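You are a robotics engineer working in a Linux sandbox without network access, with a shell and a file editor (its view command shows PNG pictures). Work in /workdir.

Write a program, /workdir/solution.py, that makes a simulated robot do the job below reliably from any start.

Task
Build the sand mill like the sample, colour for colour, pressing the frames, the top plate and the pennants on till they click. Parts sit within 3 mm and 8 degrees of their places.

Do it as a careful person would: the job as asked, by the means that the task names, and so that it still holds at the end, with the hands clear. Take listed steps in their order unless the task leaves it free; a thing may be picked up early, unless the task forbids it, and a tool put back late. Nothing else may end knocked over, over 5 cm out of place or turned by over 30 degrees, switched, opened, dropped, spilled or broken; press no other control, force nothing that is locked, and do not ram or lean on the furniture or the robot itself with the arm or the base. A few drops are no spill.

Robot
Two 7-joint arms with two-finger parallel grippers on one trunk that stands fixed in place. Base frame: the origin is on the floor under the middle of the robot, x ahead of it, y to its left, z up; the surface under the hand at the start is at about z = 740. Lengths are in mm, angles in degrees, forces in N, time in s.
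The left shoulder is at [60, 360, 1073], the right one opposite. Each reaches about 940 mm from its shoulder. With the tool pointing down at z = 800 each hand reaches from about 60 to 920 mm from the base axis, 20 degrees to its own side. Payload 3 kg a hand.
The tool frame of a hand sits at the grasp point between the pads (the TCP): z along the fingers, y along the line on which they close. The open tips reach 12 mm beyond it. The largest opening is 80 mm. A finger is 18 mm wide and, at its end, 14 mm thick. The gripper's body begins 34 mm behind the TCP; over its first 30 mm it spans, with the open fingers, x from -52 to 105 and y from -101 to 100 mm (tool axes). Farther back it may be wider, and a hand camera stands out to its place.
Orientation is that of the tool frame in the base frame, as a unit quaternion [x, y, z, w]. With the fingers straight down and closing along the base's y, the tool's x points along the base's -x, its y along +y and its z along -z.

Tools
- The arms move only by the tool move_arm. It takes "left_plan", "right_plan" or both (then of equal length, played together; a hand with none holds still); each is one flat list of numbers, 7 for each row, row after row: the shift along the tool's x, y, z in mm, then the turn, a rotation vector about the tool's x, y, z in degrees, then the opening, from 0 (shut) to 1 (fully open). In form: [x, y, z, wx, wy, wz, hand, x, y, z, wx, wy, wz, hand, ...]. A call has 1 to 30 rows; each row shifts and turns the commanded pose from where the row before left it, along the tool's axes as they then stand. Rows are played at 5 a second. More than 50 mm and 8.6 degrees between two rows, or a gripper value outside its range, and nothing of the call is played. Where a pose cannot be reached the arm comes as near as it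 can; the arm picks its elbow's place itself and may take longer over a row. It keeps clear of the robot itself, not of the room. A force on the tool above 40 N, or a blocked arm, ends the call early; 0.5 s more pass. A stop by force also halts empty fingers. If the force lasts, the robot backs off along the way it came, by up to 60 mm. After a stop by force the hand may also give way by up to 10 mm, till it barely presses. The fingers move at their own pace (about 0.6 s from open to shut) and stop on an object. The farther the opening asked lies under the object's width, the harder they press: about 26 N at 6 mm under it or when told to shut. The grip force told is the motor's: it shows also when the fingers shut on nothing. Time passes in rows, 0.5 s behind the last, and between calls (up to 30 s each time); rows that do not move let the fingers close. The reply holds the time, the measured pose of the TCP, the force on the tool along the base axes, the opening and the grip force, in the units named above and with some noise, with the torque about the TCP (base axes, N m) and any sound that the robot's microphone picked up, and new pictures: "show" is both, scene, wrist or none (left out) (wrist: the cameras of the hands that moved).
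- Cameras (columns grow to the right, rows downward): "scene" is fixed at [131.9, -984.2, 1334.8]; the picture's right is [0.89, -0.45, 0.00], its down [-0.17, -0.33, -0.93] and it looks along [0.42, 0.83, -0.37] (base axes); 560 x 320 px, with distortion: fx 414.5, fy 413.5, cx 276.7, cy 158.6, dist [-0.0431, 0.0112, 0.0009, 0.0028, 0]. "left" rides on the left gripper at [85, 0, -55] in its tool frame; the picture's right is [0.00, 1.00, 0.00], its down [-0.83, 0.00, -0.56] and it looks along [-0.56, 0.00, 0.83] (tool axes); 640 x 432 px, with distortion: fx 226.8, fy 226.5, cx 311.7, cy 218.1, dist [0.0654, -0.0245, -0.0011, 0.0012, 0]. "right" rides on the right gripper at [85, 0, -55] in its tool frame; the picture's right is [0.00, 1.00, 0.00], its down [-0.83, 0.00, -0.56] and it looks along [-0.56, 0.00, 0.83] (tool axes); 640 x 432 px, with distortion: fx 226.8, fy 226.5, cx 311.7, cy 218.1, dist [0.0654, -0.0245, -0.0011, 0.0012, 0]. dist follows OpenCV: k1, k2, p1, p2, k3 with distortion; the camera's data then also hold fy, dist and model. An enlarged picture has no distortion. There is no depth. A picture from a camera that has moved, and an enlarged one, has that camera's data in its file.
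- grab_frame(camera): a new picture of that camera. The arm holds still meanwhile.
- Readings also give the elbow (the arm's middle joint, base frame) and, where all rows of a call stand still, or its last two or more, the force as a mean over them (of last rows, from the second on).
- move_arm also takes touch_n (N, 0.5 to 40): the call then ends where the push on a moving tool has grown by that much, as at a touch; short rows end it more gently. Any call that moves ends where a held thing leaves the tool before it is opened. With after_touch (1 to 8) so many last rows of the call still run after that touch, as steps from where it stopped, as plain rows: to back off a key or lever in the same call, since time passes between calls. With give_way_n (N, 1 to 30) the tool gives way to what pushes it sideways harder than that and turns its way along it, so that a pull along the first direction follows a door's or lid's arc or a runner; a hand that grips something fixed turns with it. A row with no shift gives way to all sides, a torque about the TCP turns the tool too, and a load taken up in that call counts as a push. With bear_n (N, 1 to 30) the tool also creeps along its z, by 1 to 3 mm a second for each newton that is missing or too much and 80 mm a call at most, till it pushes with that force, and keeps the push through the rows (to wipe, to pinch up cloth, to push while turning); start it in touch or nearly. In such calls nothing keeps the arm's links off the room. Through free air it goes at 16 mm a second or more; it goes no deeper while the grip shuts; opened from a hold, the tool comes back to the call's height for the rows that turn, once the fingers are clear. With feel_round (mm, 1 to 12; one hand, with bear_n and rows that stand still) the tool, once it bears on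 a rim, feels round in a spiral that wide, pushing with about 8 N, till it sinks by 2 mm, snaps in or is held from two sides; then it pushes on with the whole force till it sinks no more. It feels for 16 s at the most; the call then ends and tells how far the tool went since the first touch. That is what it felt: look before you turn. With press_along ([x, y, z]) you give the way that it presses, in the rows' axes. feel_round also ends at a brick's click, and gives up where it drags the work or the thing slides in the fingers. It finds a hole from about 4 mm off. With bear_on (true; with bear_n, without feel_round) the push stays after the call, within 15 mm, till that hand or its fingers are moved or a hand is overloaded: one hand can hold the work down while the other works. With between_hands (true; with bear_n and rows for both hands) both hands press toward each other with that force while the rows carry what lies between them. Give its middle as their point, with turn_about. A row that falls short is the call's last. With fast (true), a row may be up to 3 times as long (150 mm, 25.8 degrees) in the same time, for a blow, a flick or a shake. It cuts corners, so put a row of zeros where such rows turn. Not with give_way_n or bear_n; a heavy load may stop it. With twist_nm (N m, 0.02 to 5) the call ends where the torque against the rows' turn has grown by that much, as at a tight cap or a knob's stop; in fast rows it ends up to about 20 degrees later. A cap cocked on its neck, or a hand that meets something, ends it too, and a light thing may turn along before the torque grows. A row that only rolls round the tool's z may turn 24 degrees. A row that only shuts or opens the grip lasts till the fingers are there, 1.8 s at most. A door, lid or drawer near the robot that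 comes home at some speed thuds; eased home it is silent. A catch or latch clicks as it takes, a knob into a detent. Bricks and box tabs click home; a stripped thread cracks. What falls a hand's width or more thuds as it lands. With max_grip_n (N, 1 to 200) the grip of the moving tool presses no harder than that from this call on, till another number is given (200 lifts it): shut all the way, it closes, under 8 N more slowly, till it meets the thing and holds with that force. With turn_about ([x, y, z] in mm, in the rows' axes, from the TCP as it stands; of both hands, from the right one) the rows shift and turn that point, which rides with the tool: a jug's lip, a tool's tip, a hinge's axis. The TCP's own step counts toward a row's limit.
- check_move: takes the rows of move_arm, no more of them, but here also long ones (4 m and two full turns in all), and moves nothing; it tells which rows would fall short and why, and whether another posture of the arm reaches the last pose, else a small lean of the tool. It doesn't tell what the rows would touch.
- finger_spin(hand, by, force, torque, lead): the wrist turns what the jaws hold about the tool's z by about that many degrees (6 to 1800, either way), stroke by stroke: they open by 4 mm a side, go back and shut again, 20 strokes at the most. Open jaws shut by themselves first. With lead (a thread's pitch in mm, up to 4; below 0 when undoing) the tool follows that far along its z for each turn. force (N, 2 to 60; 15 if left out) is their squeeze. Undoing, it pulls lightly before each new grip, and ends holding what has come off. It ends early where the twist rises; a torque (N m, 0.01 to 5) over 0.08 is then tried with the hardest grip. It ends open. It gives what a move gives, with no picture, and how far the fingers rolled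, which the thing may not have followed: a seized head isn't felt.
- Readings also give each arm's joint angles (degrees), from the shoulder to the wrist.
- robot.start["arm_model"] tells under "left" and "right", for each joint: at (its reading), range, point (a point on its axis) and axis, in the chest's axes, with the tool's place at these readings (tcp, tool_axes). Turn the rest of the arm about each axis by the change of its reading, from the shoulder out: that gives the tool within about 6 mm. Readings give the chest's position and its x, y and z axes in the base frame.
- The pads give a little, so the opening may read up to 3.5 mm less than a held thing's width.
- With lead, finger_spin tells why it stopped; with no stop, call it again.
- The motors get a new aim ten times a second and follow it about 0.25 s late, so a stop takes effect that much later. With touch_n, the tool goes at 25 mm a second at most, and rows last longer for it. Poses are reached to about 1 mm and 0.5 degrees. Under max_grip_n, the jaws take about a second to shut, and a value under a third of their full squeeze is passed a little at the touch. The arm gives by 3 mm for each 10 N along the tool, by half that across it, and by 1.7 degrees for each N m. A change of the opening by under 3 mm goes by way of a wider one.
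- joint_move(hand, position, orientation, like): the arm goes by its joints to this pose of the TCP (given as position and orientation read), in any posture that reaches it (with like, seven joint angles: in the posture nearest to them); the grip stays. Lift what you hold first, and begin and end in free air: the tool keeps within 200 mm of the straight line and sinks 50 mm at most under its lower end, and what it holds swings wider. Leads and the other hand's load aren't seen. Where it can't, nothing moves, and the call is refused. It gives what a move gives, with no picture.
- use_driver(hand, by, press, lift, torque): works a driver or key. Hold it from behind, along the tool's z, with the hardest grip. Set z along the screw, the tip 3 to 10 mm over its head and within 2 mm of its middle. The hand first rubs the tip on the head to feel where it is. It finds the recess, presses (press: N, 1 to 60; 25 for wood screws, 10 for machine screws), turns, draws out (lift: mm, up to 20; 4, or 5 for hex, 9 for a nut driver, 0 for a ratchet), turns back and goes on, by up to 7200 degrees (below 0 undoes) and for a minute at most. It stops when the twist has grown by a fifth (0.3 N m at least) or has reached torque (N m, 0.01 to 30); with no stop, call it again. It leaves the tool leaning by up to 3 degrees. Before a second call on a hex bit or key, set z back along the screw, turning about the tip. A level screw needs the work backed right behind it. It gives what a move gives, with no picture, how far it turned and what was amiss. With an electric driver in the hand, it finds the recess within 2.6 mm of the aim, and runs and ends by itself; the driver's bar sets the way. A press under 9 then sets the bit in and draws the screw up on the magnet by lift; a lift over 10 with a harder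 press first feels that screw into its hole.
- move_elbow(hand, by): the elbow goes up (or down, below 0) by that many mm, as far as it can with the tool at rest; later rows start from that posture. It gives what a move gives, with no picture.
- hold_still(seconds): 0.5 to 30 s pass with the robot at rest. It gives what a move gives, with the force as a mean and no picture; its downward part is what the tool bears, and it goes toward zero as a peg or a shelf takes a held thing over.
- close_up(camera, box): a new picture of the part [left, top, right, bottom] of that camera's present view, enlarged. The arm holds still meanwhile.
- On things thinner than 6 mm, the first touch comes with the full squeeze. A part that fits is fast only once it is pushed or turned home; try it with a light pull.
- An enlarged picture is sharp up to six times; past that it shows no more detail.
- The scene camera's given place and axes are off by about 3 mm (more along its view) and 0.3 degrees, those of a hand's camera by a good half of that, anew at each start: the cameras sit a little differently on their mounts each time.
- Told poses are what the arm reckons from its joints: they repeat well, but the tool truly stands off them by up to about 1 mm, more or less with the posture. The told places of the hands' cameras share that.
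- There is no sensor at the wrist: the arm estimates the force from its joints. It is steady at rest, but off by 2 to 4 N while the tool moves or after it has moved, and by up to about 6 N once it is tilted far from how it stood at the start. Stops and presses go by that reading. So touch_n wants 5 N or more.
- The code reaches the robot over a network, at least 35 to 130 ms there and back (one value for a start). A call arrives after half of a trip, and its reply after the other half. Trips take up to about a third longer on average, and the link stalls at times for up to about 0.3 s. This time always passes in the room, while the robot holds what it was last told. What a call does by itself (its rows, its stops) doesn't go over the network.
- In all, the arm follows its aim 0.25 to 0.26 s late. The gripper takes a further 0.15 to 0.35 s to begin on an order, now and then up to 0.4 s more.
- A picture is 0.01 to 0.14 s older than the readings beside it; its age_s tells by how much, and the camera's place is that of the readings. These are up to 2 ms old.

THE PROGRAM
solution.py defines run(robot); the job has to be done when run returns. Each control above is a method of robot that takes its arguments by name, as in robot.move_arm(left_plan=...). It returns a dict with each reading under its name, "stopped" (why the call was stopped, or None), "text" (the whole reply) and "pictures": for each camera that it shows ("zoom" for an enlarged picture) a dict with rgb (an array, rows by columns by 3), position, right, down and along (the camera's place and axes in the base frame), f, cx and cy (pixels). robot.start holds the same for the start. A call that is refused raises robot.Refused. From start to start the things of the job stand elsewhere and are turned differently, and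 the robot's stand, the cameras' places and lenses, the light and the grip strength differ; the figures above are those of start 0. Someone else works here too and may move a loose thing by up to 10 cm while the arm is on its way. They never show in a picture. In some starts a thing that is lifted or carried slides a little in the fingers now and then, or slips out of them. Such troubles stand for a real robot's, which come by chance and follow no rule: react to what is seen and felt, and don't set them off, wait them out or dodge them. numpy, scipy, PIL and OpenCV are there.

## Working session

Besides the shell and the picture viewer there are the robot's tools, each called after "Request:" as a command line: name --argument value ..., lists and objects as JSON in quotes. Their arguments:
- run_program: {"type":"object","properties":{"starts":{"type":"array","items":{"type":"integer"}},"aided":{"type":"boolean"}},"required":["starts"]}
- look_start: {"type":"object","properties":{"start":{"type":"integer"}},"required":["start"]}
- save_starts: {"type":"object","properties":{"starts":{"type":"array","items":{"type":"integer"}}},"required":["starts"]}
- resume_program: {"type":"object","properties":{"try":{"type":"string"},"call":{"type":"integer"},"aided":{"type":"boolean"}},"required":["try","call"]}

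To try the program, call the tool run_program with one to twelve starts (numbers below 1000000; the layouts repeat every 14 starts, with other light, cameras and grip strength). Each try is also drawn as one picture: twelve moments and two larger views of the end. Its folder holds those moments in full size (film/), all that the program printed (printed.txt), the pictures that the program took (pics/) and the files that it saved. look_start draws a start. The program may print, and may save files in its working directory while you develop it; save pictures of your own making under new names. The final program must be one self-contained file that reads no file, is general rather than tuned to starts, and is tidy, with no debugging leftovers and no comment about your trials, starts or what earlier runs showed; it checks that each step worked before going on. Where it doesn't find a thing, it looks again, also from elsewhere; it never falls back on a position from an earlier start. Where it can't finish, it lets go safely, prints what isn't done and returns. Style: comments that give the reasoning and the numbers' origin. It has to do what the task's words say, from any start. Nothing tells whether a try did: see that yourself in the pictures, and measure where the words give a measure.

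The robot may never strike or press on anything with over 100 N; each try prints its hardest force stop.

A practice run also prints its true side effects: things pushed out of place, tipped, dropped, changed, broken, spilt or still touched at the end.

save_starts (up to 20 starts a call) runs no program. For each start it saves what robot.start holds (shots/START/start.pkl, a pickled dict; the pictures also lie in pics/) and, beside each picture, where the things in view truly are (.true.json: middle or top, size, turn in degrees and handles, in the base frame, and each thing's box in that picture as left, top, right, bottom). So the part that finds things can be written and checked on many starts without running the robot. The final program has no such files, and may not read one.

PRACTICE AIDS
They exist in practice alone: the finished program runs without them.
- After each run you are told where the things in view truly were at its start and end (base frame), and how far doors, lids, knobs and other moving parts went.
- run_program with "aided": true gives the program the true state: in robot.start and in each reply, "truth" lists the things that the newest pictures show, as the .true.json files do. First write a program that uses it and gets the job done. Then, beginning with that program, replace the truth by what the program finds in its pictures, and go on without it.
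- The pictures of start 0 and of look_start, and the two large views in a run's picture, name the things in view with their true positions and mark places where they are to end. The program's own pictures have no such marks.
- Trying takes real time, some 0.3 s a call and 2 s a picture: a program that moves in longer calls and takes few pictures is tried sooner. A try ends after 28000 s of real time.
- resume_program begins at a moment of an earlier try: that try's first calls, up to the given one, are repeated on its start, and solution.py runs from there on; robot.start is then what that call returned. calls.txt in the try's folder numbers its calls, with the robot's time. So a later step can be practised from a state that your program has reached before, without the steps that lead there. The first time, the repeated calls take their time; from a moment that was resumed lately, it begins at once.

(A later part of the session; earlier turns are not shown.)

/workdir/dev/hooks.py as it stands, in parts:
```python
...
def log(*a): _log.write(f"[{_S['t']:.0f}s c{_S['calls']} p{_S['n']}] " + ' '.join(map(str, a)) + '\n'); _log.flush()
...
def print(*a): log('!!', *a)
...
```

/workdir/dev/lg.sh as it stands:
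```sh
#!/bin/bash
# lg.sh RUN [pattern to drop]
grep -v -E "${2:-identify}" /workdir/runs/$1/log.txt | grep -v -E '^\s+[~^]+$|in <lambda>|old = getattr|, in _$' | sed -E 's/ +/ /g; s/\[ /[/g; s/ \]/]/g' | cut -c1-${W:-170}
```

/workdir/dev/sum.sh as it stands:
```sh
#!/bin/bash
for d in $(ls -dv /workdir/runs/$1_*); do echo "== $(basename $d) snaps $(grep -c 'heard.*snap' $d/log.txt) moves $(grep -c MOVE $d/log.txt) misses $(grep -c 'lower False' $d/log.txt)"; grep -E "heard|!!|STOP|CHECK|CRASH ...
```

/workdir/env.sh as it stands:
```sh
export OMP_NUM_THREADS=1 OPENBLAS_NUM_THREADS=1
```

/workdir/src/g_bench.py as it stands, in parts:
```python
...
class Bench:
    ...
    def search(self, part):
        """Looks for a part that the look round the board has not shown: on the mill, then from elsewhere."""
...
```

Request:
run_program --starts '[59,63,73,87,75,77,67,68,69,70,71,72]' --aided true

```text
start 59: the program ran to its end; ended at 725 s after 605 calls; force stops 0; side effects: none; picture: runs/034_start59/film.png
truly, at the start (base frame, mm): white catch pan middle [585.0, -133.0, 759.0], turned -122.0 degrees; purple pail middle [571.0, 66.0, 754.0], turned -19.0 degrees; yellow mill wheel middle [717.0, 208.0, 770.0], turned -90.0 degrees; pink mill wheel middle [617.0, 243.0, 770.0], turned -45.0 degrees; orange mill wheel middle [717.0, 108.0, 770.0], turned -90.0 degrees; yellow hopper middle [690.0, -252.0, 773.0], turned -90.0 degrees; green sieve middle [701.0, -126.0, 760.0], turned 0.0 degrees; blue frame middle [834.0, 115.0, 781.0], turned -145.0 degrees; red frame middle [861.0, -10.0, 777.0], turned 82.0 degrees; green frame middle [837.0, 226.0, 781.0], turned -75.0 degrees; white top plate middle [630.0, 65.0, 761.0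], turned -90.0 degrees; red pennant middle [796.0, -106.0, 782.0], turned 62.0 degrees; red pennant middle [607.0, -249.0, 782.0], turned 9.0 degrees; sample mill middle [793.0, -211.0, 878.0], turned -90.0 degrees; paddle wheel axle middle [675.0, -409.0, 770.0], turned -90.0 degrees; teal mill foot middle [715.0, -21.0, 767.0], turned -90.0 degrees
truly, at the end (base frame, mm): white catch pan middle [714.0, 1.0, 765.0], turned -90.0 degrees; purple pail middle [715.0, -64.0, 771.0], turned 25.0 degrees; yellow mill wheel middle [715.0, 0.0, 805.0], turned -90.0 degrees; pink mill wheel middle [715.0, 0.0, 857.0], turned -90.0 degrees; orange mill wheel middle [715.0, 0.0, 909.0], turned -90.0 degrees; yellow hopper middle [715.0, 0.0, 952.0], turned -74.0 degrees; green sieve middle [715.0, 0.0, 974.0], turned 106.0 degrees; blue frame middle [714.0, 0.0, 805.0], turned 90.0 degrees; red frame middle [714.0, 0.0, 857.0], turned 90.0 degrees; green frame middle [714.0, 0.0, 909.0], turned -90.0 degrees; white top plate middle [714.0, 0.0, 941.0], turned -90.0 degrees; red pennant middle [714.0, -51.0, 973.0], turned -90.0 degrees; red pennant middle [714.0, 37.0, 973.0], turned -89.0 degrees

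start 63: the program ran to its end; ended at 939 s after 700 calls; force stops 0; side effects: none; picture: runs/034_start63/film.png
truly, at the start (base frame, mm): white catch pan middle [736.0, -342.0, 756.0], turned 56.0 degrees; purple pail middle [717.0, 98.0, 754.0], turned 42.0 degrees; yellow mill wheel middle [471.0, 109.0, 770.0], turned 32.0 degrees; pink mill wheel middle [459.0, 14.0, 770.0], turned -45.0 degrees; orange mill wheel middle [522.0, 71.0, 770.0], turned -138.0 degrees; yellow hopper middle [807.0, -256.0, 773.0], turned -45.0 degrees; green sieve middle [735.0, -195.0, 760.0], turned -45.0 degrees; blue frame middle [627.0, 49.0, 781.0], turned -117.0 degrees; red frame middle [740.0, -16.0, 781.0], turned -126.0 degrees; green frame middle [567.0, 185.0, 781.0], turned -176.0 degrees; white top plate middle [527.0, -35.0, 761.0], turned -138.0 degrees; red pennant middle [604.0, -211.0, 770.0], turned 139.0 degrees; red pennant middle [785.0, -61.0, 782.0], turned -92.0 degrees; teal mill foot middle [662.0, -75.0, 767.0], turned -45.0 degrees; mill work board middle [663.0, -73.0, 751.0], turned -45.0 degrees; sample mill middle [852.0, -155.0, 878.0], turned -45.0 degrees
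truly, at the end (base frame, mm): white catch pan middle [647.0, -61.0, 765.0], turned 136.0 degrees; purple pail middle [693.0, -105.0, 771.0], turned -48.0 degrees; yellow mill wheel middle [648.0, -60.0, 805.0], turned -45.0 degrees; pink mill wheel middle [647.0, -61.0, 857.0], turned -45.0 degrees; orange mill wheel middle [647.0, -61.0, 909.0], turned 135.0 degrees; yellow hopper middle [647.0, -61.0, 952.0], turned -45.0 degrees; green sieve middle [647.0, -61.0, 974.0], turned -45.0 degrees; blue frame middle [647.0, -61.0, 805.0], turned 135.0 degrees; red frame middle [647.0, -61.0, 857.0], turned 135.0 degrees; green frame middle [647.0, -61.0, 909.0], turned 135.0 degrees; white top plate middle [647.0, -61.0, 941.0], turned -45.0 degrees; red pennant middle [683.0, -97.0, 973.0], turned -46.0 degrees; red pennant middle [621.0, -35.0, 973.0], turned -45.0 degrees

start 73: the program ran to its end; ended at 743 s after 606 calls; force stops 0; side effects: none; picture: runs/034_start73/film.png
truly, at the start (base frame, mm): white catch pan middle [585.0, -133.0, 759.0], turned -122.0 degrees; purple pail middle [571.0, 66.0, 754.0], turned -19.0 degrees; yellow mill wheel middle [717.0, 208.0, 770.0], turned -90.0 degrees; pink mill wheel middle [617.0, 243.0, 770.0], turned -45.0 degrees; orange mill wheel middle [717.0, 108.0, 770.0], turned -90.0 degrees; yellow hopper middle [690.0, -252.0, 773.0], turned -90.0 degrees; green sieve middle [701.0, -126.0, 760.0], turned 0.0 degrees; blue frame middle [834.0, 115.0, 781.0], turned -145.0 degrees; red frame middle [861.0, -10.0, 777.0], turned 82.0 degrees; green frame middle [837.0, 226.0, 781.0], turned -75.0 degrees; white top plate middle [630.0, 65.0, 761.0], turned -90.0 degrees; red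 pennant middle [796.0, -106.0, 782.0], turned 62.0 degrees; red pennant middle [607.0, -249.0, 782.0], turned 9.0 degrees; sample mill middle [793.0, -211.0, 878.0], turned -90.0 degrees; teal mill foot middle [715.0, -21.0, 767.0], turned -90.0 degrees; paddle wheel axle middle [675.0, -409.0, 770.0], turned -90.0 degrees
truly, at the end (base frame, mm): white catch pan middle [716.0, -1.0, 765.0], turned -90.0 degrees; purple pail middle [715.0, -64.0, 771.0], turned 26.0 degrees; yellow mill wheel middle [715.0, 0.0, 805.0], turned -90.0 degrees; pink mill wheel middle [715.0, 0.0, 857.0], turned -91.0 degrees; orange mill wheel middle [716.0, -1.0, 909.0], turned -91.0 degrees; yellow hopper middle [715.0, -1.0, 952.0], turned -91.0 degrees; green sieve middle [715.0, -1.0, 974.0], turned 106.0 degrees; blue frame middle [715.0, 0.0, 805.0], turned 90.0 degrees; red frame middle [715.0, 0.0, 857.0], turned 90.0 degrees; green frame middle [715.0, 0.0, 909.0], turned -91.0 degrees; white top plate middle [715.0, 0.0, 941.0], turned -91.0 degrees; red pennant middle [714.0, -51.0, 973.0], turned -90.0 degrees; red pennant middle [716.0, 37.0, 973.0], turned -92.0 degrees

start 87: the program ran to its end; ended at 914 s after 806 calls; force stops 0; side effects: none; picture: runs/034_start87/film.png
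truly, at the start (base frame, mm): white catch pan middle [585.0, -133.0, 759.0], turned -122.0 degrees; purple pail middle [571.0, 66.0, 754.0], turned -19.0 degrees; yellow mill wheel middle [717.0, 208.0, 770.0], turned -90.0 degrees; pink mill wheel middle [617.0, 243.0, 770.0], turned -45.0 degrees; orange mill wheel middle [717.0, 108.0, 770.0], turned -90.0 degrees; yellow hopper middle [690.0, -252.0, 773.0], turned -90.0 degrees; green sieve middle [701.0, -126.0, 760.0], turned 0.0 degrees; blue frame middle [834.0, 115.0, 781.0], turned -145.0 degrees; red frame middle [861.0, -10.0, 777.0], turned 82.0 degrees; green frame middle [837.0, 226.0, 781.0], turned -75.0 degrees; white top plate middle [630.0, 65.0, 761.0], turned -90.0 degrees; red pennant middle [796.0, -106.0, 782.0], turned 62.0 degrees; red pennant middle [607.0, -249.0, 782.0], turned 9.0 degrees; sample mill middle [793.0, -211.0, 878.0], turned -90.0 degrees; teal mill foot middle [715.0, -21.0, 767.0], turned -90.0 degrees; paddle wheel axle middle [675.0, -409.0, 770.0], turned -90.0 degrees
truly, at the end (base frame, mm): white catch pan middle [715.0, 0.0, 765.0], turned -90.0 degrees; purple pail middle [716.0, -64.0, 771.0], turned -98.0 degrees; yellow mill wheel middle [715.0, -1.0, 805.0], turned -90.0 degrees; pink mill wheel middle [716.0, -1.0, 857.0], turned -90.0 degrees; orange mill wheel middle [715.0, -1.0, 909.0], turned -91.0 degrees; yellow hopper middle [715.0, -1.0, 952.0], turned -90.0 degrees; green sieve middle [716.0, -1.0, 974.0], turned 105.0 degrees; blue frame middle [715.0, -1.0, 805.0], turned 90.0 degrees; red frame middle [715.0, -1.0, 857.0], turned 90.0 degrees; green frame middle [715.0, -1.0, 909.0], turned -90.0 degrees; white top plate middle [715.0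, -1.0, 941.0], turned -90.0 degrees; red pennant middle [715.0, -52.0, 973.0], turned -90.0 degrees; red pennant middle [715.0, 36.0, 973.0], turned -91.0 degrees

start 75: the program ran to its end; ended at 766 s after 622 calls; force stops 0; side effects: none; picture: runs/034_start75/film.png
truly, at the start (base frame, mm): white catch pan middle [630.0, -95.0, 760.0], turned -2.0 degrees; purple pail middle [874.0, -138.0, 754.0], turned -46.0 degrees; yellow mill wheel middle [717.0, 158.0, 770.0], turned -90.0 degrees; pink mill wheel middle [639.0, 191.0, 770.0], turned -92.0 degrees; orange mill wheel middle [717.0, 58.0, 770.0], turned -90.0 degrees; yellow hopper middle [690.0, -302.0, 773.0], turned -90.0 degrees; green sieve middle [682.0, -207.0, 760.0], turned -90.0 degrees; blue frame middle [854.0, 72.0, 779.0], turned 168.0 degrees; red frame middle [794.0, -99.0, 781.0], turned -93.0 degrees; green frame middle [789.0, 152.0, 781.0], turned 92.0 degrees; white top plate middle [630.0, 15.0, 761.0], turned -90.0 degrees; red pennant middle [575.0, -92.0, 770.0], turned -61.0 degrees; red pennant middle [605.0, -331.0, 782.0], turned 141.0 degrees; sample mill middle [793.0, -261.0, 878.0], turned -90.0 degrees; teal mill foot middle [715.0, -71.0, 767.0], turned -90.0 degrees; mill work board middle [717.0, -70.0, 751.0], turned -90.0 degrees
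truly, at the end (base frame, mm): white catch pan middle [716.0, -50.0, 765.0], turned 90.0 degrees; purple pail middle [878.0, -193.0, 754.0], turned 79.0 degrees; yellow mill wheel middle [716.0, -51.0, 805.0], turned -90.0 degrees; pink mill wheel middle [716.0, -50.0, 857.0], turned -90.0 degrees; orange mill wheel middle [716.0, -50.0, 909.0], turned -90.0 degrees; yellow hopper middle [716.0, -50.0, 952.0], turned -91.0 degrees; green sieve middle [716.0, -50.0, 974.0], turned -90.0 degrees; blue frame middle [716.0, -50.0, 805.0], turned 90.0 degrees; red frame middle [716.0, -50.0, 857.0], turned -90.0 degrees; green frame middle [716.0, -50.0, 909.0], turned 90.0 degrees; white top plate middle [716.0, -50.0, 941.0], turned -90.0 degrees; red pennant middle [715.0, -101.0, 973.0], turned -92.0 degrees; red pennant middle [716.0, -13.0, 973.0], turned -90.0 degrees

start 77: the program ran to its end; ended at 836 s after 645 calls; force stops 0; side effects: none; picture: runs/034_start77/film.png
truly, at the start (base frame, mm): white catch pan middle [736.0, -342.0, 756.0], turned 56.0 degrees; purple pail middle [717.0, 98.0, 754.0], turned 42.0 degrees; yellow mill wheel middle [471.0, 109.0, 770.0], turned 32.0 degrees; pink mill wheel middle [459.0, 14.0, 770.0], turned -45.0 degrees; orange mill wheel middle [522.0, 71.0, 770.0], turned -138.0 degrees; yellow hopper middle [807.0, -256.0, 773.0], turned -45.0 degrees; green sieve middle [735.0, -195.0, 760.0], turned -45.0 degrees; blue frame middle [627.0, 49.0, 781.0], turned -117.0 degrees; red frame middle [740.0, -16.0, 781.0], turned -126.0 degrees; green frame middle [567.0, 185.0, 781.0], turned -176.0 degrees; white top plate middle [527.0, -35.0, 761.0], turned -138.0 degrees; red pennant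 middle [604.0, -211.0, 770.0], turned 139.0 degrees; red pennant middle [785.0, -61.0, 782.0], turned -92.0 degrees; teal mill foot middle [662.0, -75.0, 767.0], turned -45.0 degrees; mill work board middle [663.0, -73.0, 751.0], turned -45.0 degrees
truly, at the end (base frame, mm): white catch pan middle [647.0, -59.0, 765.0], turned 136.0 degrees; purple pail middle [692.0, -105.0, 771.0], turned -4.0 degrees; yellow mill wheel middle [647.0, -60.0, 805.0], turned -44.0 degrees; pink mill wheel middle [647.0, -60.0, 857.0], turned -44.0 degrees; orange mill wheel middle [647.0, -60.0, 909.0], turned 136.0 degrees; yellow hopper middle [648.0, -60.0, 952.0], turned -45.0 degrees; green sieve middle [648.0, -60.0, 974.0], turned -60.0 degrees; blue frame middle [647.0, -60.0, 805.0], turned 136.0 degrees; red frame middle [647.0, -60.0, 857.0], turned 136.0 degrees; green frame middle [647.0, -60.0, 909.0], turned 136.0 degrees; white top plate middle [647.0, -60.0, 941.0], turned -44.0 degrees; red pennant middle [684.0, -95.0, 973.0], turned -45.0 degrees; red pennant middle [620.0, -34.0, 973.0], turned -44.0 degrees

start 67: the program ran to its end; ended at 920 s after 799 calls; force stops 0; side effects: none; picture: runs/034_start67/film.png
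truly, at the start (base frame, mm): white catch pan middle [605.0, -88.0, 760.0], turned -25.0 degrees; purple pail middle [575.0, -192.0, 754.0], turned -13.0 degrees; yellow mill wheel middle [773.0, 208.0, 770.0], turned -74.0 degrees; pink mill wheel middle [609.0, 209.0, 770.0], turned -140.0 degrees; orange mill wheel middle [717.0, 108.0, 770.0], turned -90.0 degrees; yellow hopper middle [690.0, -252.0, 773.0], turned -90.0 degrees; green sieve middle [682.0, -157.0, 760.0], turned -90.0 degrees; blue frame middle [805.0, 105.0, 781.0], turned -93.0 degrees; red frame middle [854.0, 13.0, 780.0], turned 158.0 degrees; green frame middle [868.0, 195.0, 779.0], turned 100.0 degrees; white top plate middle [601.0, 83.0, 761.0], turned -122.0 degrees; red pennant middle [620.0, -192.0, 782.0], turned -90.0 degrees; red pennant middle [601.0, -262.0, 782.0], turned 57.0 degrees; sample mill middle [793.0, -211.0, 878.0], turned -90.0 degrees; paddle wheel axle middle [675.0, -409.0, 770.0], turned -90.0 degrees; steel weight middle [645.0, -518.0, 757.0], turned -86.0 degrees
truly, at the end (base frame, mm): white catch pan middle [716.0, -1.0, 765.0], turned -92.0 degrees; purple pail middle [716.0, -64.0, 771.0], turned -58.0 degrees; yellow mill wheel middle [716.0, 0.0, 805.0], turned -90.0 degrees; pink mill wheel middle [716.0, 0.0, 857.0], turned -90.0 degrees; orange mill wheel middle [716.0, -1.0, 909.0], turned -90.0 degrees; yellow hopper middle [715.0, -1.0, 952.0], turned -90.0 degrees; green sieve middle [716.0, -1.0, 974.0], turned -75.0 degrees; blue frame middle [716.0, -1.0, 805.0], turned -90.0 degrees; red frame middle [716.0, -1.0, 857.0], turned 90.0 degrees; green frame middle [716.0, -1.0, 909.0], turned 90.0 degrees; white top plate middle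 [716.0, -1.0, 941.0], turned -91.0 degrees; red pennant middle [716.0, 36.0, 973.0], turned -91.0 degrees; red pennant middle [715.0, -52.0, 973.0], turned -90.0 degrees

start 68: the program ran to its end; ended at 823 s after 643 calls; force stops 0; side effects: none; picture: runs/034_start68/film.png
truly, at the start (base frame, mm): white catch pan middle [599.0, 62.0, 760.0], turned 13.0 degrees; purple pail middle [601.0, -69.0, 766.0], turned -3.0 degrees; yellow mill wheel middle [717.0, 308.0, 770.0], turned -90.0 degrees; pink mill wheel middle [611.0, 319.0, 770.0], turned -114.0 degrees; orange mill wheel middle [717.0, 208.0, 770.0], turned -90.0 degrees; yellow hopper middle [690.0, -152.0, 773.0], turned -90.0 degrees; green sieve middle [670.0, -79.0, 760.0], turned -3.0 degrees; blue frame middle [802.0, 156.0, 781.0], turned 72.0 degrees; red frame middle [861.0, 58.0, 778.0], turned 107.0 degrees; green frame middle [809.0, 333.0, 781.0], turned 79.0 degrees; white top plate middle [629.0, 201.0, 761.0], turned -6.0 degrees; red pennant middle [698.0, -16.0, 782.0], turned 167.0 degrees; red pennant middle [617.0, -228.0, 763.0], turned 140.0 degrees; paddle wheel axle middle [675.0, -309.0, 770.0], turned -90.0 degrees; teal mill foot middle [715.0, 79.0, 767.0], turned -90.0 degrees; sample mill middle [793.0, -111.0, 878.0], turned -90.0 degrees
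truly, at the end (base frame, mm): white catch pan middle [716.0, 99.0, 765.0], turned 90.0 degrees; purple pail middle [716.0, 36.0, 771.0], turned -3.0 degrees; yellow mill wheel middle [715.0, 100.0, 805.0], turned -90.0 degrees; pink mill wheel middle [716.0, 101.0, 857.0], turned -90.0 degrees; orange mill wheel middle [716.0, 100.0, 909.0], turned -90.0 degrees; yellow hopper middle [716.0, 99.0, 952.0], turned -89.0 degrees; green sieve middle [717.0, 99.0, 974.0], turned -2.0 degrees; blue frame middle [715.0, 100.0, 805.0], turned 90.0 degrees; red frame middle [715.0, 100.0, 857.0], turned 90.0 degrees; green frame middle [715.0, 100.0, 909.0], turned 90.0 degrees; white top plate middle [715.0, 100.0, 941.0], turned -90.0 degrees; red pennant middle [716.0, 49.0, 973.0], turned -88.0 degrees; red pennant middle [715.0, 137.0, 973.0], turned -91.0 degrees

start 69: the program ran to its end; ended at 811 s after 642 calls; force stops 0; side effects: none; picture: runs/034_start69/film.png
truly, at the start (base frame, mm): white catch pan middle [673.0, -35.0, 760.0], turned -56.0 degrees; purple pail middle [654.0, -138.0, 766.0], turned 36.0 degrees; yellow mill wheel middle [767.0, 208.0, 770.0], turned -90.0 degrees; pink mill wheel middle [684.0, 185.0, 770.0], turned -90.0 degrees; orange mill wheel middle [787.0, 115.0, 770.0], turned 106.0 degrees; yellow hopper middle [740.0, -252.0, 773.0], turned -90.0 degrees; green sieve middle [761.0, -139.0, 760.0], turned -93.0 degrees; blue frame middle [894.0, 94.0, 781.0], turned -61.0 degrees; red frame middle [876.0, -71.0, 781.0], turned -116.0 degrees; green frame middle [907.0, 181.0, 779.0], turned 3.0 degrees; white top plate middle [680.0, 65.0, 761.0], turned -90.0 degrees; red pennant middle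 [614.0, -230.0, 770.0], turned 138.0 degrees; red pennant middle [654.0, -298.0, 782.0], turned -172.0 degrees; sample mill middle [843.0, -211.0, 878.0], turned -90.0 degrees; teal mill foot middle [765.0, -21.0, 767.0], turned -90.0 degrees; paddle wheel axle middle [725.0, -409.0, 770.0], turned -90.0 degrees
truly, at the end (base frame, mm): white catch pan middle [765.0, 0.0, 765.0], turned -90.0 degrees; purple pail middle [765.0, -64.0, 771.0], turned 37.0 degrees; yellow mill wheel middle [765.0, -1.0, 805.0], turned -90.0 degrees; pink mill wheel middle [764.0, 0.0, 857.0], turned -90.0 degrees; orange mill wheel middle [764.0, 0.0, 909.0], turned 90.0 degrees; yellow hopper middle [765.0, -1.0, 952.0], turned -90.0 degrees; green sieve middle [764.0, -1.0, 974.0], turned -3.0 degrees; blue frame middle [765.0, 0.0, 805.0], turned -90.0 degrees; red frame middle [765.0, 0.0, 857.0], turned -90.0 degrees; green frame middle [765.0, 0.0, 909.0], turned -90.0 degrees; white top plate middle [765.0, 0.0, 941.0], turned -90.0 degrees; red pennant middle [765.0, 37.0, 973.0], turned -89.0 degrees; red pennant middle [765.0, -51.0, 973.0], turned -90.0 degrees

start 70: the program ran to its end; ended at 776 s after 628 calls; force stops 0; side effects: none; picture: runs/034_start70/film.png
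truly, at the start (base frame, mm): white catch pan middle [632.0, 7.0, 758.0], turned 154.0 degrees; purple pail middle [623.0, -82.0, 759.0], turned -141.0 degrees; yellow mill wheel middle [767.0, 258.0, 770.0], turned -90.0 degrees; pink mill wheel middle [678.0, 269.0, 770.0], turned 143.0 degrees; orange mill wheel middle [767.0, 158.0, 770.0], turned -90.0 degrees; yellow hopper middle [740.0, -202.0, 773.0], turned -90.0 degrees; green sieve middle [711.0, -124.0, 760.0], turned -159.0 degrees; blue frame middle [865.0, 148.0, 781.0], turned 100.0 degrees; red frame middle [885.0, 27.0, 781.0], turned 32.0 degrees; green frame middle [911.0, 252.0, 777.0], turned 93.0 degrees; white top plate middle [680.0, 115.0, 761.0], turned -90.0 degrees; red pennant middle [618.0, -135.0, 770.0], turned 87.0 degrees; red pennant middle [650.0, -227.0, 782.0], turned -50.0 degrees; sample mill middle [843.0, -161.0, 878.0], turned -90.0 degrees; paddle wheel axle middle [725.0, -359.0, 770.0], turned -90.0 degrees; steel weight middle [695.0, -468.0, 757.0], turned -86.0 degrees
truly, at the end (base frame, mm): white catch pan middle [766.0, 49.0, 765.0], turned -90.0 degrees; purple pail middle [766.0, -14.0, 771.0], turned -56.0 degrees; yellow mill wheel middle [766.0, 49.0, 805.0], turned -90.0 degrees; pink mill wheel middle [766.0, 50.0, 857.0], turned 90.0 degrees; orange mill wheel middle [766.0, 50.0, 909.0], turned 90.0 degrees; yellow hopper middle [765.0, 49.0, 952.0], turned -75.0 degrees; green sieve middle [765.0, 49.0, 974.0], turned -144.0 degrees; blue frame middle [766.0, 50.0, 805.0], turned 89.0 degrees; red frame middle [766.0, 50.0, 857.0], turned 90.0 degrees; green frame middle [766.0, 50.0, 909.0], turned 90.0 degrees; white top plate middle [766.0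, 50.0, 941.0], turned 90.0 degrees; red pennant middle [765.0, -1.0, 973.0], turned -90.0 degrees; red pennant middle [766.0, 87.0, 973.0], turned -91.0 degrees

start 71: the program ran to its end; ended at 661 s after 566 calls; force stops 0; side effects: none; picture: runs/034_start71/film.png
truly, at the start (base frame, mm): white catch pan middle [580.0, -147.0, 757.0], turned -99.0 degrees; purple pail middle [648.0, -171.0, 766.0], turned 89.0 degrees; yellow mill wheel middle [717.0, 108.0, 770.0], turned -90.0 degrees; pink mill wheel middle [601.0, 127.0, 770.0], turned 113.0 degrees; orange mill wheel middle [717.0, 8.0, 770.0], turned -90.0 degrees; yellow hopper middle [654.0, -354.0, 772.0], turned -88.0 degrees; green sieve middle [682.0, -257.0, 760.0], turned -90.0 degrees; blue frame middle [843.0, 17.0, 781.0], turned -64.0 degrees; red frame middle [814.0, -153.0, 781.0], turned 103.0 degrees; green frame middle [834.0, 134.0, 781.0], turned -129.0 degrees; white top plate middle [621.0, 16.0, 761.0], turned 31.0 degrees; red pennant middle [589.0, -264.0, 782.0], turned -151.0 degrees; red pennant middle [571.0, -364.0, 770.0], turned 157.0 degrees; sample mill middle [793.0, -311.0, 878.0], turned -90.0 degrees; paddle wheel axle middle [675.0, -509.0, 770.0], turned -90.0 degrees; teal mill foot middle [715.0, -121.0, 767.0], turned -90.0 degrees
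truly, at the end (base frame, mm): white catch pan middle [716.0, -100.0, 765.0], turned -90.0 degrees; purple pail middle [715.0, -164.0, 771.0], turned 87.0 degrees; yellow mill wheel middle [715.0, -100.0, 805.0], turned -90.0 degrees; pink mill wheel middle [716.0, -100.0, 857.0], turned 90.0 degrees; orange mill wheel middle [716.0, -99.0, 909.0], turned 91.0 degrees; yellow hopper middle [715.0, -100.0, 952.0], turned -88.0 degrees; green sieve middle [715.0, -100.0, 974.0], turned -90.0 degrees; blue frame middle [715.0, -99.0, 805.0], turned -90.0 degrees; red frame middle [715.0, -99.0, 857.0], turned 90.0 degrees; green frame middle [715.0, -99.0, 909.0], turned -89.0 degrees; white top plate middle [715.0, -99.0, 941.0], turned -89.0 degrees; red pennant middle [716.0, -150.0, 973.0], turned -88.0 degrees; red pennant middle [715.0, -62.0, 973.0], turned -91.0 degrees

start 72: the program ran to its end; ended at 732 s after 602 calls; force stops 0; side effects: none; picture: runs/034_start72/film.png
truly, at the start (base frame, mm): white catch pan middle [598.0, -43.0, 760.0], turned 38.0 degrees; purple pail middle [566.0, -142.0, 754.0], turned 21.0 degrees; yellow mill wheel middle [717.0, 208.0, 770.0], turned -90.0 degrees; pink mill wheel middle [634.0, 185.0, 770.0], turned -90.0 degrees; orange mill wheel middle [717.0, 108.0, 770.0], turned -90.0 degrees; yellow hopper middle [690.0, -252.0, 773.0], turned -90.0 degrees; green sieve middle [682.0, -157.0, 760.0], turned -90.0 degrees; blue frame middle [844.0, 108.0, 781.0], turned -150.0 degrees; red frame middle [812.0, 0.0, 781.0], turned -90.0 degrees; green frame middle [790.0, 221.0, 781.0], turned -30.0 degrees; white top plate middle [630.0, 65.0, 761.0], turned -90.0 degrees; red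 pennant middle [834.0, -83.0, 782.0], turned -16.0 degrees; red pennant middle [620.0, -255.0, 782.0], turned -90.0 degrees; sample mill middle [793.0, -211.0, 878.0], turned -90.0 degrees; teal mill foot middle [715.0, -21.0, 767.0], turned -90.0 degrees; mill work board middle [718.0, -20.0, 751.0], turned -90.0 degrees
truly, at the end (base frame, mm): white catch pan middle [715.0, 0.0, 765.0], turned 90.0 degrees; purple pail middle [716.0, -63.0, 771.0], turned 21.0 degrees; yellow mill wheel middle [716.0, 0.0, 805.0], turned -90.0 degrees; pink mill wheel middle [715.0, 0.0, 857.0], turned -90.0 degrees; orange mill wheel middle [716.0, 1.0, 909.0], turned -91.0 degrees; yellow hopper middle [715.0, 0.0, 952.0], turned -74.0 degrees; green sieve middle [715.0, 1.0, 974.0], turned -90.0 degrees; blue frame middle [716.0, 0.0, 805.0], turned 90.0 degrees; red frame middle [716.0, 0.0, 857.0], turned -90.0 degrees; green frame middle [716.0, 0.0, 909.0], turned -90.0 degrees; white top plate middle [716.0, 0.0, 941.0], turned -90.0 degrees; red pennant middle [715.0, -51.0, 973.0], turned -91.0 degrees; red pennant middle [716.0, 37.0, 973.0], turned -90.0 degrees
```

```bash
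cd /workdir; dev/sum.sh 034 | grep -v "STOP.*held thing" | cut -c1-110
```

```text
== 034_start59 snaps 6 moves 15 misses 2
[725s c605 p111] !! The sand mill is built.
== 034_start63 snaps 6 moves 19 misses 0
[172s c102 p43] STOP right stopped in row 6 (right hand): the force on the tool changed by as much as was aske
[172s c102 p43] !! purple pail: stopped in row 6 (right hand): the force on the tool changed by as much as was
[280s c166 p56] CHECK FAILED purple pail
[280s c166 p56] !! purple pail: it does not sit right
[742s c538 p111] heard thud
[742s c538 p111] !! yellow hopper: stopped in row 10 (right hand): the held thing left the tool; the commanded
[939s c700 p139] !! The sand mill is built.
== 034_start67 snaps 9 moves 15 misses 9
[197s c178 p50] !! purple pail: it has moved
[557s c504 p96] heard pop
[584s c520 p97] heard snap, pop
[622s c548 p97] heard pop
[920s c799 p125] !! The sand mill is built.
== 034_start68 snaps 6 moves 17 misses 1
[823s c643 p116] !! The sand mill is built.
== 034_start69 snaps 6 moves 16 misses 2
[811s c642 p118] !! The sand mill is built.
== 034_start70 snaps 6 moves 16 misses 2
[776s c628 p115] !! The sand mill is built.
== 034_start71 snaps 6 moves 14 misses 0
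[661s c566 p105] !! The sand mill is built.
== 034_start72 snaps 6 moves 16 misses 0
[732s c602 p110] !! The sand mill is built.
== 034_start73 snaps 6 moves 16 misses 0
[360s c287 p67] !! green frame: stopped in row 9 (left hand): the held thing left the tool; the commanded pose
[743s c606 p116] !! The sand mill is built.
== 034_start75 snaps 6 moves 15 misses 0
[167s c108 p41] !! purple pail: the fingers missed it
[186s c123 p49] !! purple pail: no grasp is within reach
[203s c133 p53] !! purple pail: no grasp is within reach
[221s c144 p58] !! purple pail: no grasp is within reach
[239s c154 p62] !! purple pail: no grasp is within reach
[766s c622 p127] !! Not done: the purple pail is not in its place
== 034_start77 snaps 6 moves 17 misses 2
[836s c645 p121] !! The sand mill is built.
== 034_start87 snaps 6 moves 17 misses 15
[252s c254 p68] !! purple pail: it would not go into its seat
[261s c259 p69] STOP right stopped in row 3 (right hand): the force on the tool changed by as much as was aske
[914s c806 p151] !! The sand mill is built.
```

```bash
cd /workdir && . ./env.sh; cat > dev/miss.sh <<'EOF'
#!/bin/bash
r=$1; shift
for n in "$@"; do echo == $n; W=150 dev/lg.sh ${r}_start$n 'identify|short at' | grep -E "MOVE|held|base|lower|check" | awk '/MOVE/{if(f)printf "%s",b; b="";f=0} {if(f<2||/lower True|check/)b=b $0 "\n"} /lower False/{f++} END{if(f)printf "%s",b}' | cut -d']' -f2- ; done
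EOF
chmod +x dev/miss.sh; dev/miss.sh 034 87 67 59 68 69 70 77 | cut -c1-125
```

```text
== 87
 MOVE purple pail seat right cost 0.3 w32 s0 [-86. -143. 14.] yaw135 pitch-0 roll-0 -> [44. 1. 30.] yaw180 pitch0 roll-0
 held d [-0.2 -0.4 -0.2] [0.8 0. 0.] gap 30.2 s0.71 err[1. -0.9 0.4]
 held d [0. -0. 0.] [0. 0. 0.] gap 30.2 s0.68 err[1.1 0.7 0.3]
 base teal foot [-0.4 1. -1.1] y-0.1 t0.0 d [-0. 0.5 -0.4] s0.79 err[-0.9 0.2 -1.1]
 lower False off [0.2 -0.1 5.1] F [0.1 1.1 0.7] calls 9
 held d [-0. -0. 0.] [0. -0. -0.] gap 30.2 s0.67 err[1.7 0.2 0.5]
 base teal foot [-0.9 0.6 -1.1] y0.1 t0.0 d [-0.5 -0.3 0.] s0.79 err[-1.4 -0.1 -1.1]
 lower False off [0.2 -0.2 8.2] F [1.4 1.2 0.5] calls 7
 check white pan [0.7 -0.2 0.3] [-0.3 0.2 -0.3] s0.78
== 67
 MOVE white pan seat right cost 3.5 w50 s0 [68. -110. 18.] yaw-116 pitch-0 roll-0 -> [-20. 0. 23.] yaw-180 pitch-0 roll0
 held d [-0.3 0.3 -0.1] [0. 0.5 -0.2] gap 49.3 s0.62 err[0.9 -0.8 -0.4]
 held d [0.1 0.3 -0.2] [-1.8 -0.1 -1.9] gap 49.3 s0.73 err[0.4 -0.5 -0.5]
 base teal foot [0.3 0.9 -0.5] y-0.0 t0.0 d [0.3 0.9 -0.5] s0.84 err[-0.5 0.2 -0.5]
 lower False off [-0.4 0.3 3.5] F [1.2 -0.5 -0.1] calls 16
 held d [0.1 -0.1 -0.1] [0.3 0.1 0.2] gap 49.3 s0.70 err[0.7 -0.4 -0.3]
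 base teal foot [0.2 1.1 -0.5] y-0.1 t0.0 d [-0.1 0.2 -0.] s0.84 err[-0.7 0.4 -0.5]
 lower False off [0.4 -0.3 20.5] F [-0.2 -0.9 0.2] calls 6
 lower True off [0.2 0.6 1.5] F [0.9 0.3 3.4] calls 17
 check white pan [1.3 -0.5 1.2] [-0.2 -0.1 1.9] s0.91
 MOVE blue frame seat left cost 1.4 w70 s0 [-125. 90. 46.] yaw87 pitch10 roll0 -> [-20. 1. 70.] yaw90 pitch10 roll0
 held d [0. 0.1 0.1] [-0.1 -0.2 0.] gap 69.6 s0.76 err[-0.3 1. 0.3]
 held d [0.1 0. -0.] [0. 0. 0.] gap 69.6 s0.77 err[-0.2 0.3 0.3]
 base teal foot [-0. 2.2 0.4] y-0.3 t0.0 d [-0.1 0.9 0.5] s0.78 err[-0.9 0.5 0.4]
 lower False off [-1.1 0. 5.] F [-0.1 0.6 -0.4] calls 9
 held d [0. -0. -0.] [0. 0. 0.] gap 69.6 s0.77 err[-0.7 -0.1 0.4]
 base teal foot [-0. 2. 0.1] y-0.4 t0.0 d [-0. -0.2 -0.3] s0.80 err[-0.9 0.3 0.1]
 lower False off [0.2 -0.1 6.5] F [-0.1 -0.4 0.9] calls 8
 lower True off [0.2 -0.4 2.] F [-0.1 0.4 0.7] calls 9
 check blue frame [0.4 -1.5 1.2] [-0.1 0.1 -0.3] s0.89
== 59
 MOVE purple pail seat right cost 0.3 w32 s0 [-87. -143. 14.] yaw135 pitch0 roll0 -> [44. 0. 29.] yaw180 pitch-0 roll0
 held d [0. -0.1 0.] [0.1 -0. 0.] gap 30.2 s0.73 err[1. -0.5 0.6]
 held d [0.1 -0.1 -0.] [0.3 0.1 0.] gap 30.2 s0.63 err[0.8 0.2 0.4]
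 base teal foot [-0.9 0.4 -1.4] y-0.1 t0.0 d [-0.5 0.3 -0.] s0.79 err[-1.8 -0.1 -1.4]
 lower False off [0.5 0.1 7.5] F [0.2 -0.5 0.7] calls 7
 held d [0. -0. -0.] [0. -0. -0.] gap 30.2 s0.64 err[0.8 -0.3 0.7]
 base teal foot [-0.9 0.5 -1.3] y-0.2 t0.0 d [0. 0. 0.1] s0.79 err[-1.8 -0. -1.3]
 lower False off [-0.6 0.9 8.1] F [-0.8 -0.7 0.] calls 7
 lower True off [-0.1 0.2 2.4] F [-0.3 0.5 0.6] calls 11
 check purple pail [-1. 0. 0.9] [0.8 -1.6 0.] s0.73
== 68
 MOVE white pan seat left cost 0.9 w50 s0 [18. -117. 18.] yaw-77 pitch-10 roll0 -> [-19. -0. 23.] yaw-0 pitch-10 roll0
 held d [0.1 0.2 0.2] [-0. 0.1 0.2] gap 49.3 s0.69 err[-1. 0.1 -0.2]
 held d [0. 0. 0.] [-0.2 0.2 -0.] gap 49.3 s0.72 err[-0.7 0.1 -0.2]
 base teal foot [2. 1.3 -0.9] y-0.1 t0.0 d [2. 1.3 -0.9] s0.74 err[-0.6 0.3 -0.9]
 lower False off [0.1 1.2 19.8] F [-1.4 0.2 4.5] calls 6
 held d [-0. 0. 0.] [-0. 0. 0.] gap 49.3 s0.70 err[-0.5 0.3 -0.7]
 base teal foot [0.7 1.4 -1.4] y-0.3 t0.0 d [-1.3 0.1 -0.6] s0.76 err[-1.9 0.4 -1.4]
 lower True off [-0.3 0.5 1.7] F [-1.3 -1.1 2.9] calls 17
 check white pan [-0.4 0.4 1.1] [0.1 -0. 0.] s0.85
== 69
 MOVE white pan seat left cost 1.4 w50 s0 [15. -93. 18.] yaw34 pitch10 roll-0 -> [-21. 0. 23.] yaw-0 pitch10 roll0
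 held d [-0.2 0.1 -0.2] [0.2 -0.2 0.5] gap 49.3 s0.64 err[0.1 0.1 -0.3]
 held d [0. 0. 0.1] [-0.2 -0. -0.6] gap 49.3 s0.71 err[-0.3 -0. -0.3]
 base teal foot [0.2 1.6 -0.7] y-0.1 t0.0 d [0.2 1.6 -0.7] s0.77 err[-0.2 0.2 -0.7]
 lower False off [-0.7 0.5 4.7] F [0.4 -0.7 -0.1] calls 15
 held d [-0. -0. -0.] [0. -0.2 0.2] gap 49.3 s0.71 err[0. 0.3 -0.]
 base teal foot [0.6 1.5 -1.1] y-0.1 t0.0 d [0.4 -0.1 -0.4] s0.77 err[0.2 0.1 -1.1]
 lower False off [0.3 0.8 20.7] F [-0.2 -0.4 2.4] calls 6
 lower True off [0. 0.2 1.6] F [0.6 1. 0.7] calls 17
 check white pan [-1.6 0.6 1.] [0.1 0.6 0.5] s0.83
== 70
 MOVE purple pail seat left cost 2.0 w32 s0 [111. -146. 18.] yaw-61 pitch-5 roll14 -> [43. -0. 29.] yaw30 pitch20 roll-0
 held d [0. 0.2 -0.] [-0.2 0.1 0.1] gap 29.7 s0.77 err[-0.4 0.9 -0.2]
 held d [0.1 0.3 -0.1] [-0.5 0.1 0.2] gap 29.7 s0.63 err[-2.1 -0.5 -0.3]
 base teal foot [0.7 0.7 -0.9] y0.3 t0.0 d [0.2 0.2 0.5] s0.66 err[-1.3 0.2 -0.9]
 lower False off [-0.3 0. 6.] F [-1.3 2.6 0.3] calls 8
 held d [0.1 0. -0.1] [0.1 -0. -0.] gap 29.7 s0.66 err[-1.5 -0.4 -0.3]
 base teal foot [0.6 0.7 -0.9] y0.4 t0.0 d [-0.1 0. 0.] s0.69 err[-1.4 0.2 -0.9]
 lower False off [0. 0.6 7.1] F [-1.8 3.1 2.9] calls 8
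 lower True off [-0.5 0.5 1.6] F [0.8 2. 1.7] calls 11
 check purple pail [-0. 0. 0.9] [-0.4 0.8 -0.] s0.83
== 77
 MOVE purple pail seat right cost 4.0 w32 s0 [-122. 76. 26.] yaw150 pitch-0 roll-0 -> [44. 1. 30.] yaw165 pitch0 roll-0
 held d [0.6 -0.6 0.6] [1.8 0.4 0.] gap 30.8 s0.73 err[0.2 -0.5 0.7]
 held d [0. 0. 0.] [-0. 0.1 0.] gap 30.8 s0.69 err[0.8 -0.7 0.5]
 base teal foot [-1.2 1. -1.] y-0.2 t0.0 d [-0.7 0.2 -0.2] s0.76 err[-1.6 -0.1 -1.]
 lower False off [0. 0.3 4.9] F [-0.5 -1.1 1.1] calls 9
 held d [-0. -0. 0.] [0. -0.1 -0.] gap 30.8 s0.70 err[1.2 -0.5 0.4]
 base teal foot [-1.8 0.8 -1.2] y0.3 t0.0 d [-0.6 -0.2 -0.2] s0.80 err[-1.4 -0.9 -1.2]
 lower False off [0.3 0.7 8.] F [-1.8 -1.7 1.4] calls 7
 lower True off [-0. 0.1 2.3] F [-4. 0.4 0.5] calls 11
 check purple pail [0.3 -0.6 1.3] [0.1 -1.1 -0.] s0.78
```

```bash
cd /workdir && . ./env.sh; sed -n '/^def fit/,/^def edges_shown/p' src/c_vision.py; sed -n '/^def tray/,/^def /p;/^class Shape/,$p' src/a_geometry.py; grep -h -o '"name": "teal mill foot"[^}]*' shots/0/pics/*.true.json | head -1; python3 - <<'EOF'
import re,glob,collections,numpy as np
D=collections.defaultdict(list)
for f in glob.glob('/workdir/runs/03[1-4]_*/log.txt'):
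    if 'start54' in f: continue
    for l in open(f):
        m=re.search(r'  base (\w+ [a-z ]+) \[([^\]]*)\]',l)
        if m: D[m[1]].append(float(m[2].split()[2]))
        m=re.search(r'  check (\w+ [a-z ]+) \[([^\]]*)\]',l)
        if m: D['check '+m[1]].append(float(m[2].split()[2]))
for k,v in D.items(): print(k,len(v),np.round([np.median(v),np.std(v)],2))
EOF
```

```text
def fit(view, shape, colours, guess, others=(), freedom=FREE, reaches=(5, 4, 3, 2, 1.2, 0.8, 0.6)):
    """Moves the shape till its edges lie on those of the picture, looking ever less far (mm)."""
    T, strayed = guess, np.zeros(6)
    prior = np.diag(1 / np.square(np.r_[freedom[:3], np.radians(freedom[3:])]))
    for count, reach in enumerate(reaches):
        if count % 2 == 0:
            index, weight = view.edges(shape, T, others)
        if len(index) < 5:
            break
        points, centre = apply(T, shape.edge[index]), apply(T, shape.centre)
        scale = view.scale(centre)
        reach = max(reach, 2.5 / scale)
        across, offset, strength = view.match(points, shape.tangent[index] @ T[:3, :3].T, colours,
                                              reach * scale)
        moved = view.project(points + 0.01 * np.eye(3)[:, None]) - view.project(points)
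        by_shift = np.einsum('kij,ij->ik', moved, across) / 0.01 / scale
        J, offset, step = np.c_[by_shift, np.cross(points - centre, by_shift)], offset / scale, np.zeros(6)
        for _ in range(5):
            # An edge is good to about 0.15 mm over each 10 mm of its length: a weight of 4 to the mm.
            w = 4 * weight * strength / (1 + (3 * (offset - J @ step) / reach) ** 2) ** 2
            step = np.linalg.solve(J.T @ (J * w[:, None]) + prior, J.T @ (w * offset) - prior @ strayed)
        strayed += step
        T = shift(step[:3]) @ about(centre, pose(rotation_by(step[3:]))) @ T
    return T


def edges_shown(view, shape, colours, T, index):
def tray(half_x, half_y, profile):
    """Like lathe, but with the four quarters of each ring pulled apart to a rounded rectangle."""
    a = np.radians([q * 90 + k * 22.5 for q in range(4) for k in range(5)])
    corner = np.repeat([(1, 1), (-1, 1), (-1, -1), (1, -1)], 5, axis=0) * (half_x, half_y)
    return np.array([np.c_[corner + r * np.c_[np.cos(a), np.sin(a)], np.full(20, h)]
                     for r, h in profile])


def ring_normal(ring):
class Shape:
    """Solids with what is needed to see them (edge samples) and to avoid them (surface points)."""

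    def __init__(self, solids, circles=(), spacing=2.0):
        """`circles` are the rims of holes: (x, y, z, radius, +1 on a top face or -1 underneath)."""
        self.triangles = triangles_of(solids)
        self.points = surface_points(self.triangles, 1.25 * spacing)
        corners = self.triangles.reshape(-1, 3)
        self.hull = corners[ConvexHull(corners).vertices]
        self.centre = (corners.min(axis=0) + corners.max(axis=0)) / 2
        self.radius = norm(corners - self.centre).max()
        edges = []                                   # start, end, normals of the two faces
        for rings in solids:
            after = np.roll(rings, -1, axis=1)
            faces = unit(np.cross(after[1:] - rings[:-1], rings[1:] - after[:-1]))
            ends = [np.broadcast_to(s * ring_normal(rings[k]), faces[:1].shape)
                    for s, k in ((-1, 0), (1, -1))]
            bands = np.concatenate([ends[0], faces, ends[1]])
            edges.append(np.stack([rings, after, bands[:-1], bands[1:]], axis=2))
            edges.append(np.stack([rings[:-1], rings[1:], faces, np.roll(faces, 1, axis=1)], axis=2))
        for x, y, z, radius, side in circles:
            ring = lathe([(radius, z)], (x, y), sides=16 if radius < 5 else 32)[0]
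            face = np.broadcast_to(side * Z, ring.shape)
            inward = unit((x, y, z) - ring)
            edges.append(np.stack([ring, np.roll(ring, -1, axis=0), face, inward], axis=1))
        edges = np.vstack([e.reshape(-1, 4, 3) for e in edges])
        length = norm(edges[:, 1] - edges[:, 0])
        count = np.maximum(1, np.round(length / spacing)).astype(int)
        share = np.concatenate([(np.arange(n) + 0.5) / n for n in count])
        start, end, self.face_a, self.face_b = np.repeat(edges, count, axis=0).transpose(1, 0, 2)
        self.corner = start + share[:, None] * (end - start)
        self.tangent = unit(end - start)
        self.length = np.repeat(length / count, count)
        self.sharp = np.einsum('ij,ij->i', self.face_a, self.face_b) < np.cos(np.radians(50))
        # Moulded edges are rounded by about 0.5 mm, so they show a little inside the sharp corner.
        # The outlines of round bodies show about as far outside their facets.
        self.edge = self.corner + unit(self.face_a + self.face_b) * np.where(self.sharp, -0.15, 0.13)[:, None]
        self.sketches = {}

    def edges_seen(self, eye):
        """Edge samples in sight from eye (in the shape's axes), and which of them are contours."""
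        towards = eye - self.edge
        front_a = np.einsum('ij,ij->i', towards, self.face_a) > 0
        front_b = np.einsum('ij,ij->i', towards, self.face_b) > 0
        contour = front_a != front_b
        index = np.flatnonzero(contour | (self.sharp & front_a))
        index = index[~hidden(self.corner[index], eye, self.triangles)]
        return index, contour[index]

    def sketch(self, eye):
        """Some 80 weighted edge samples as seen from about this eye; kept, to make searches quick."""
        key = tuple(np.round(7 * unit(eye - self.centre)))
        if key not in self.sketches:
            index, contour = self.edges_seen(self.centre + 280 * unit(key))
            total = np.cumsum(self.length[index] * np.where(contour, 1, 0.5))
            picks = np.searchsorted(total, (np.arange(80) + 0.5) / 80 * total[-1])
            self.sketches[key] = index[picks], total[-1] / 80
        return self.sketches[key]
teal foot 172 [-0.9   0.56]
check white pan 54 [0.8  0.79]
check purple pail 99 [0.5  0.62]
check blue frame 38 [1.5  0.49]
blue frame 75 [24.    0.64]
check yellow wheel 44 [0.25 0.29]
check red frame 37 [1.1  0.36]
red frame 75 [75.9   0.59]
check pink wheel 39 [0.5 0.3]
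check green frame 37 [1.2  0.34]
green frame 75 [127.7    0.63]
check orange wheel 39 [0.5  0.32]
check white top plate 37 [1.6  0.34]
white top plate 116 [180.2    0.62]
check yellow hopper 78 [-0.8   0.36]
yellow hopper 37 [180.5   0.6]
check green sieve 78 [-0.2   0.43]
check red pennant 73 [0.1  0.04]
```

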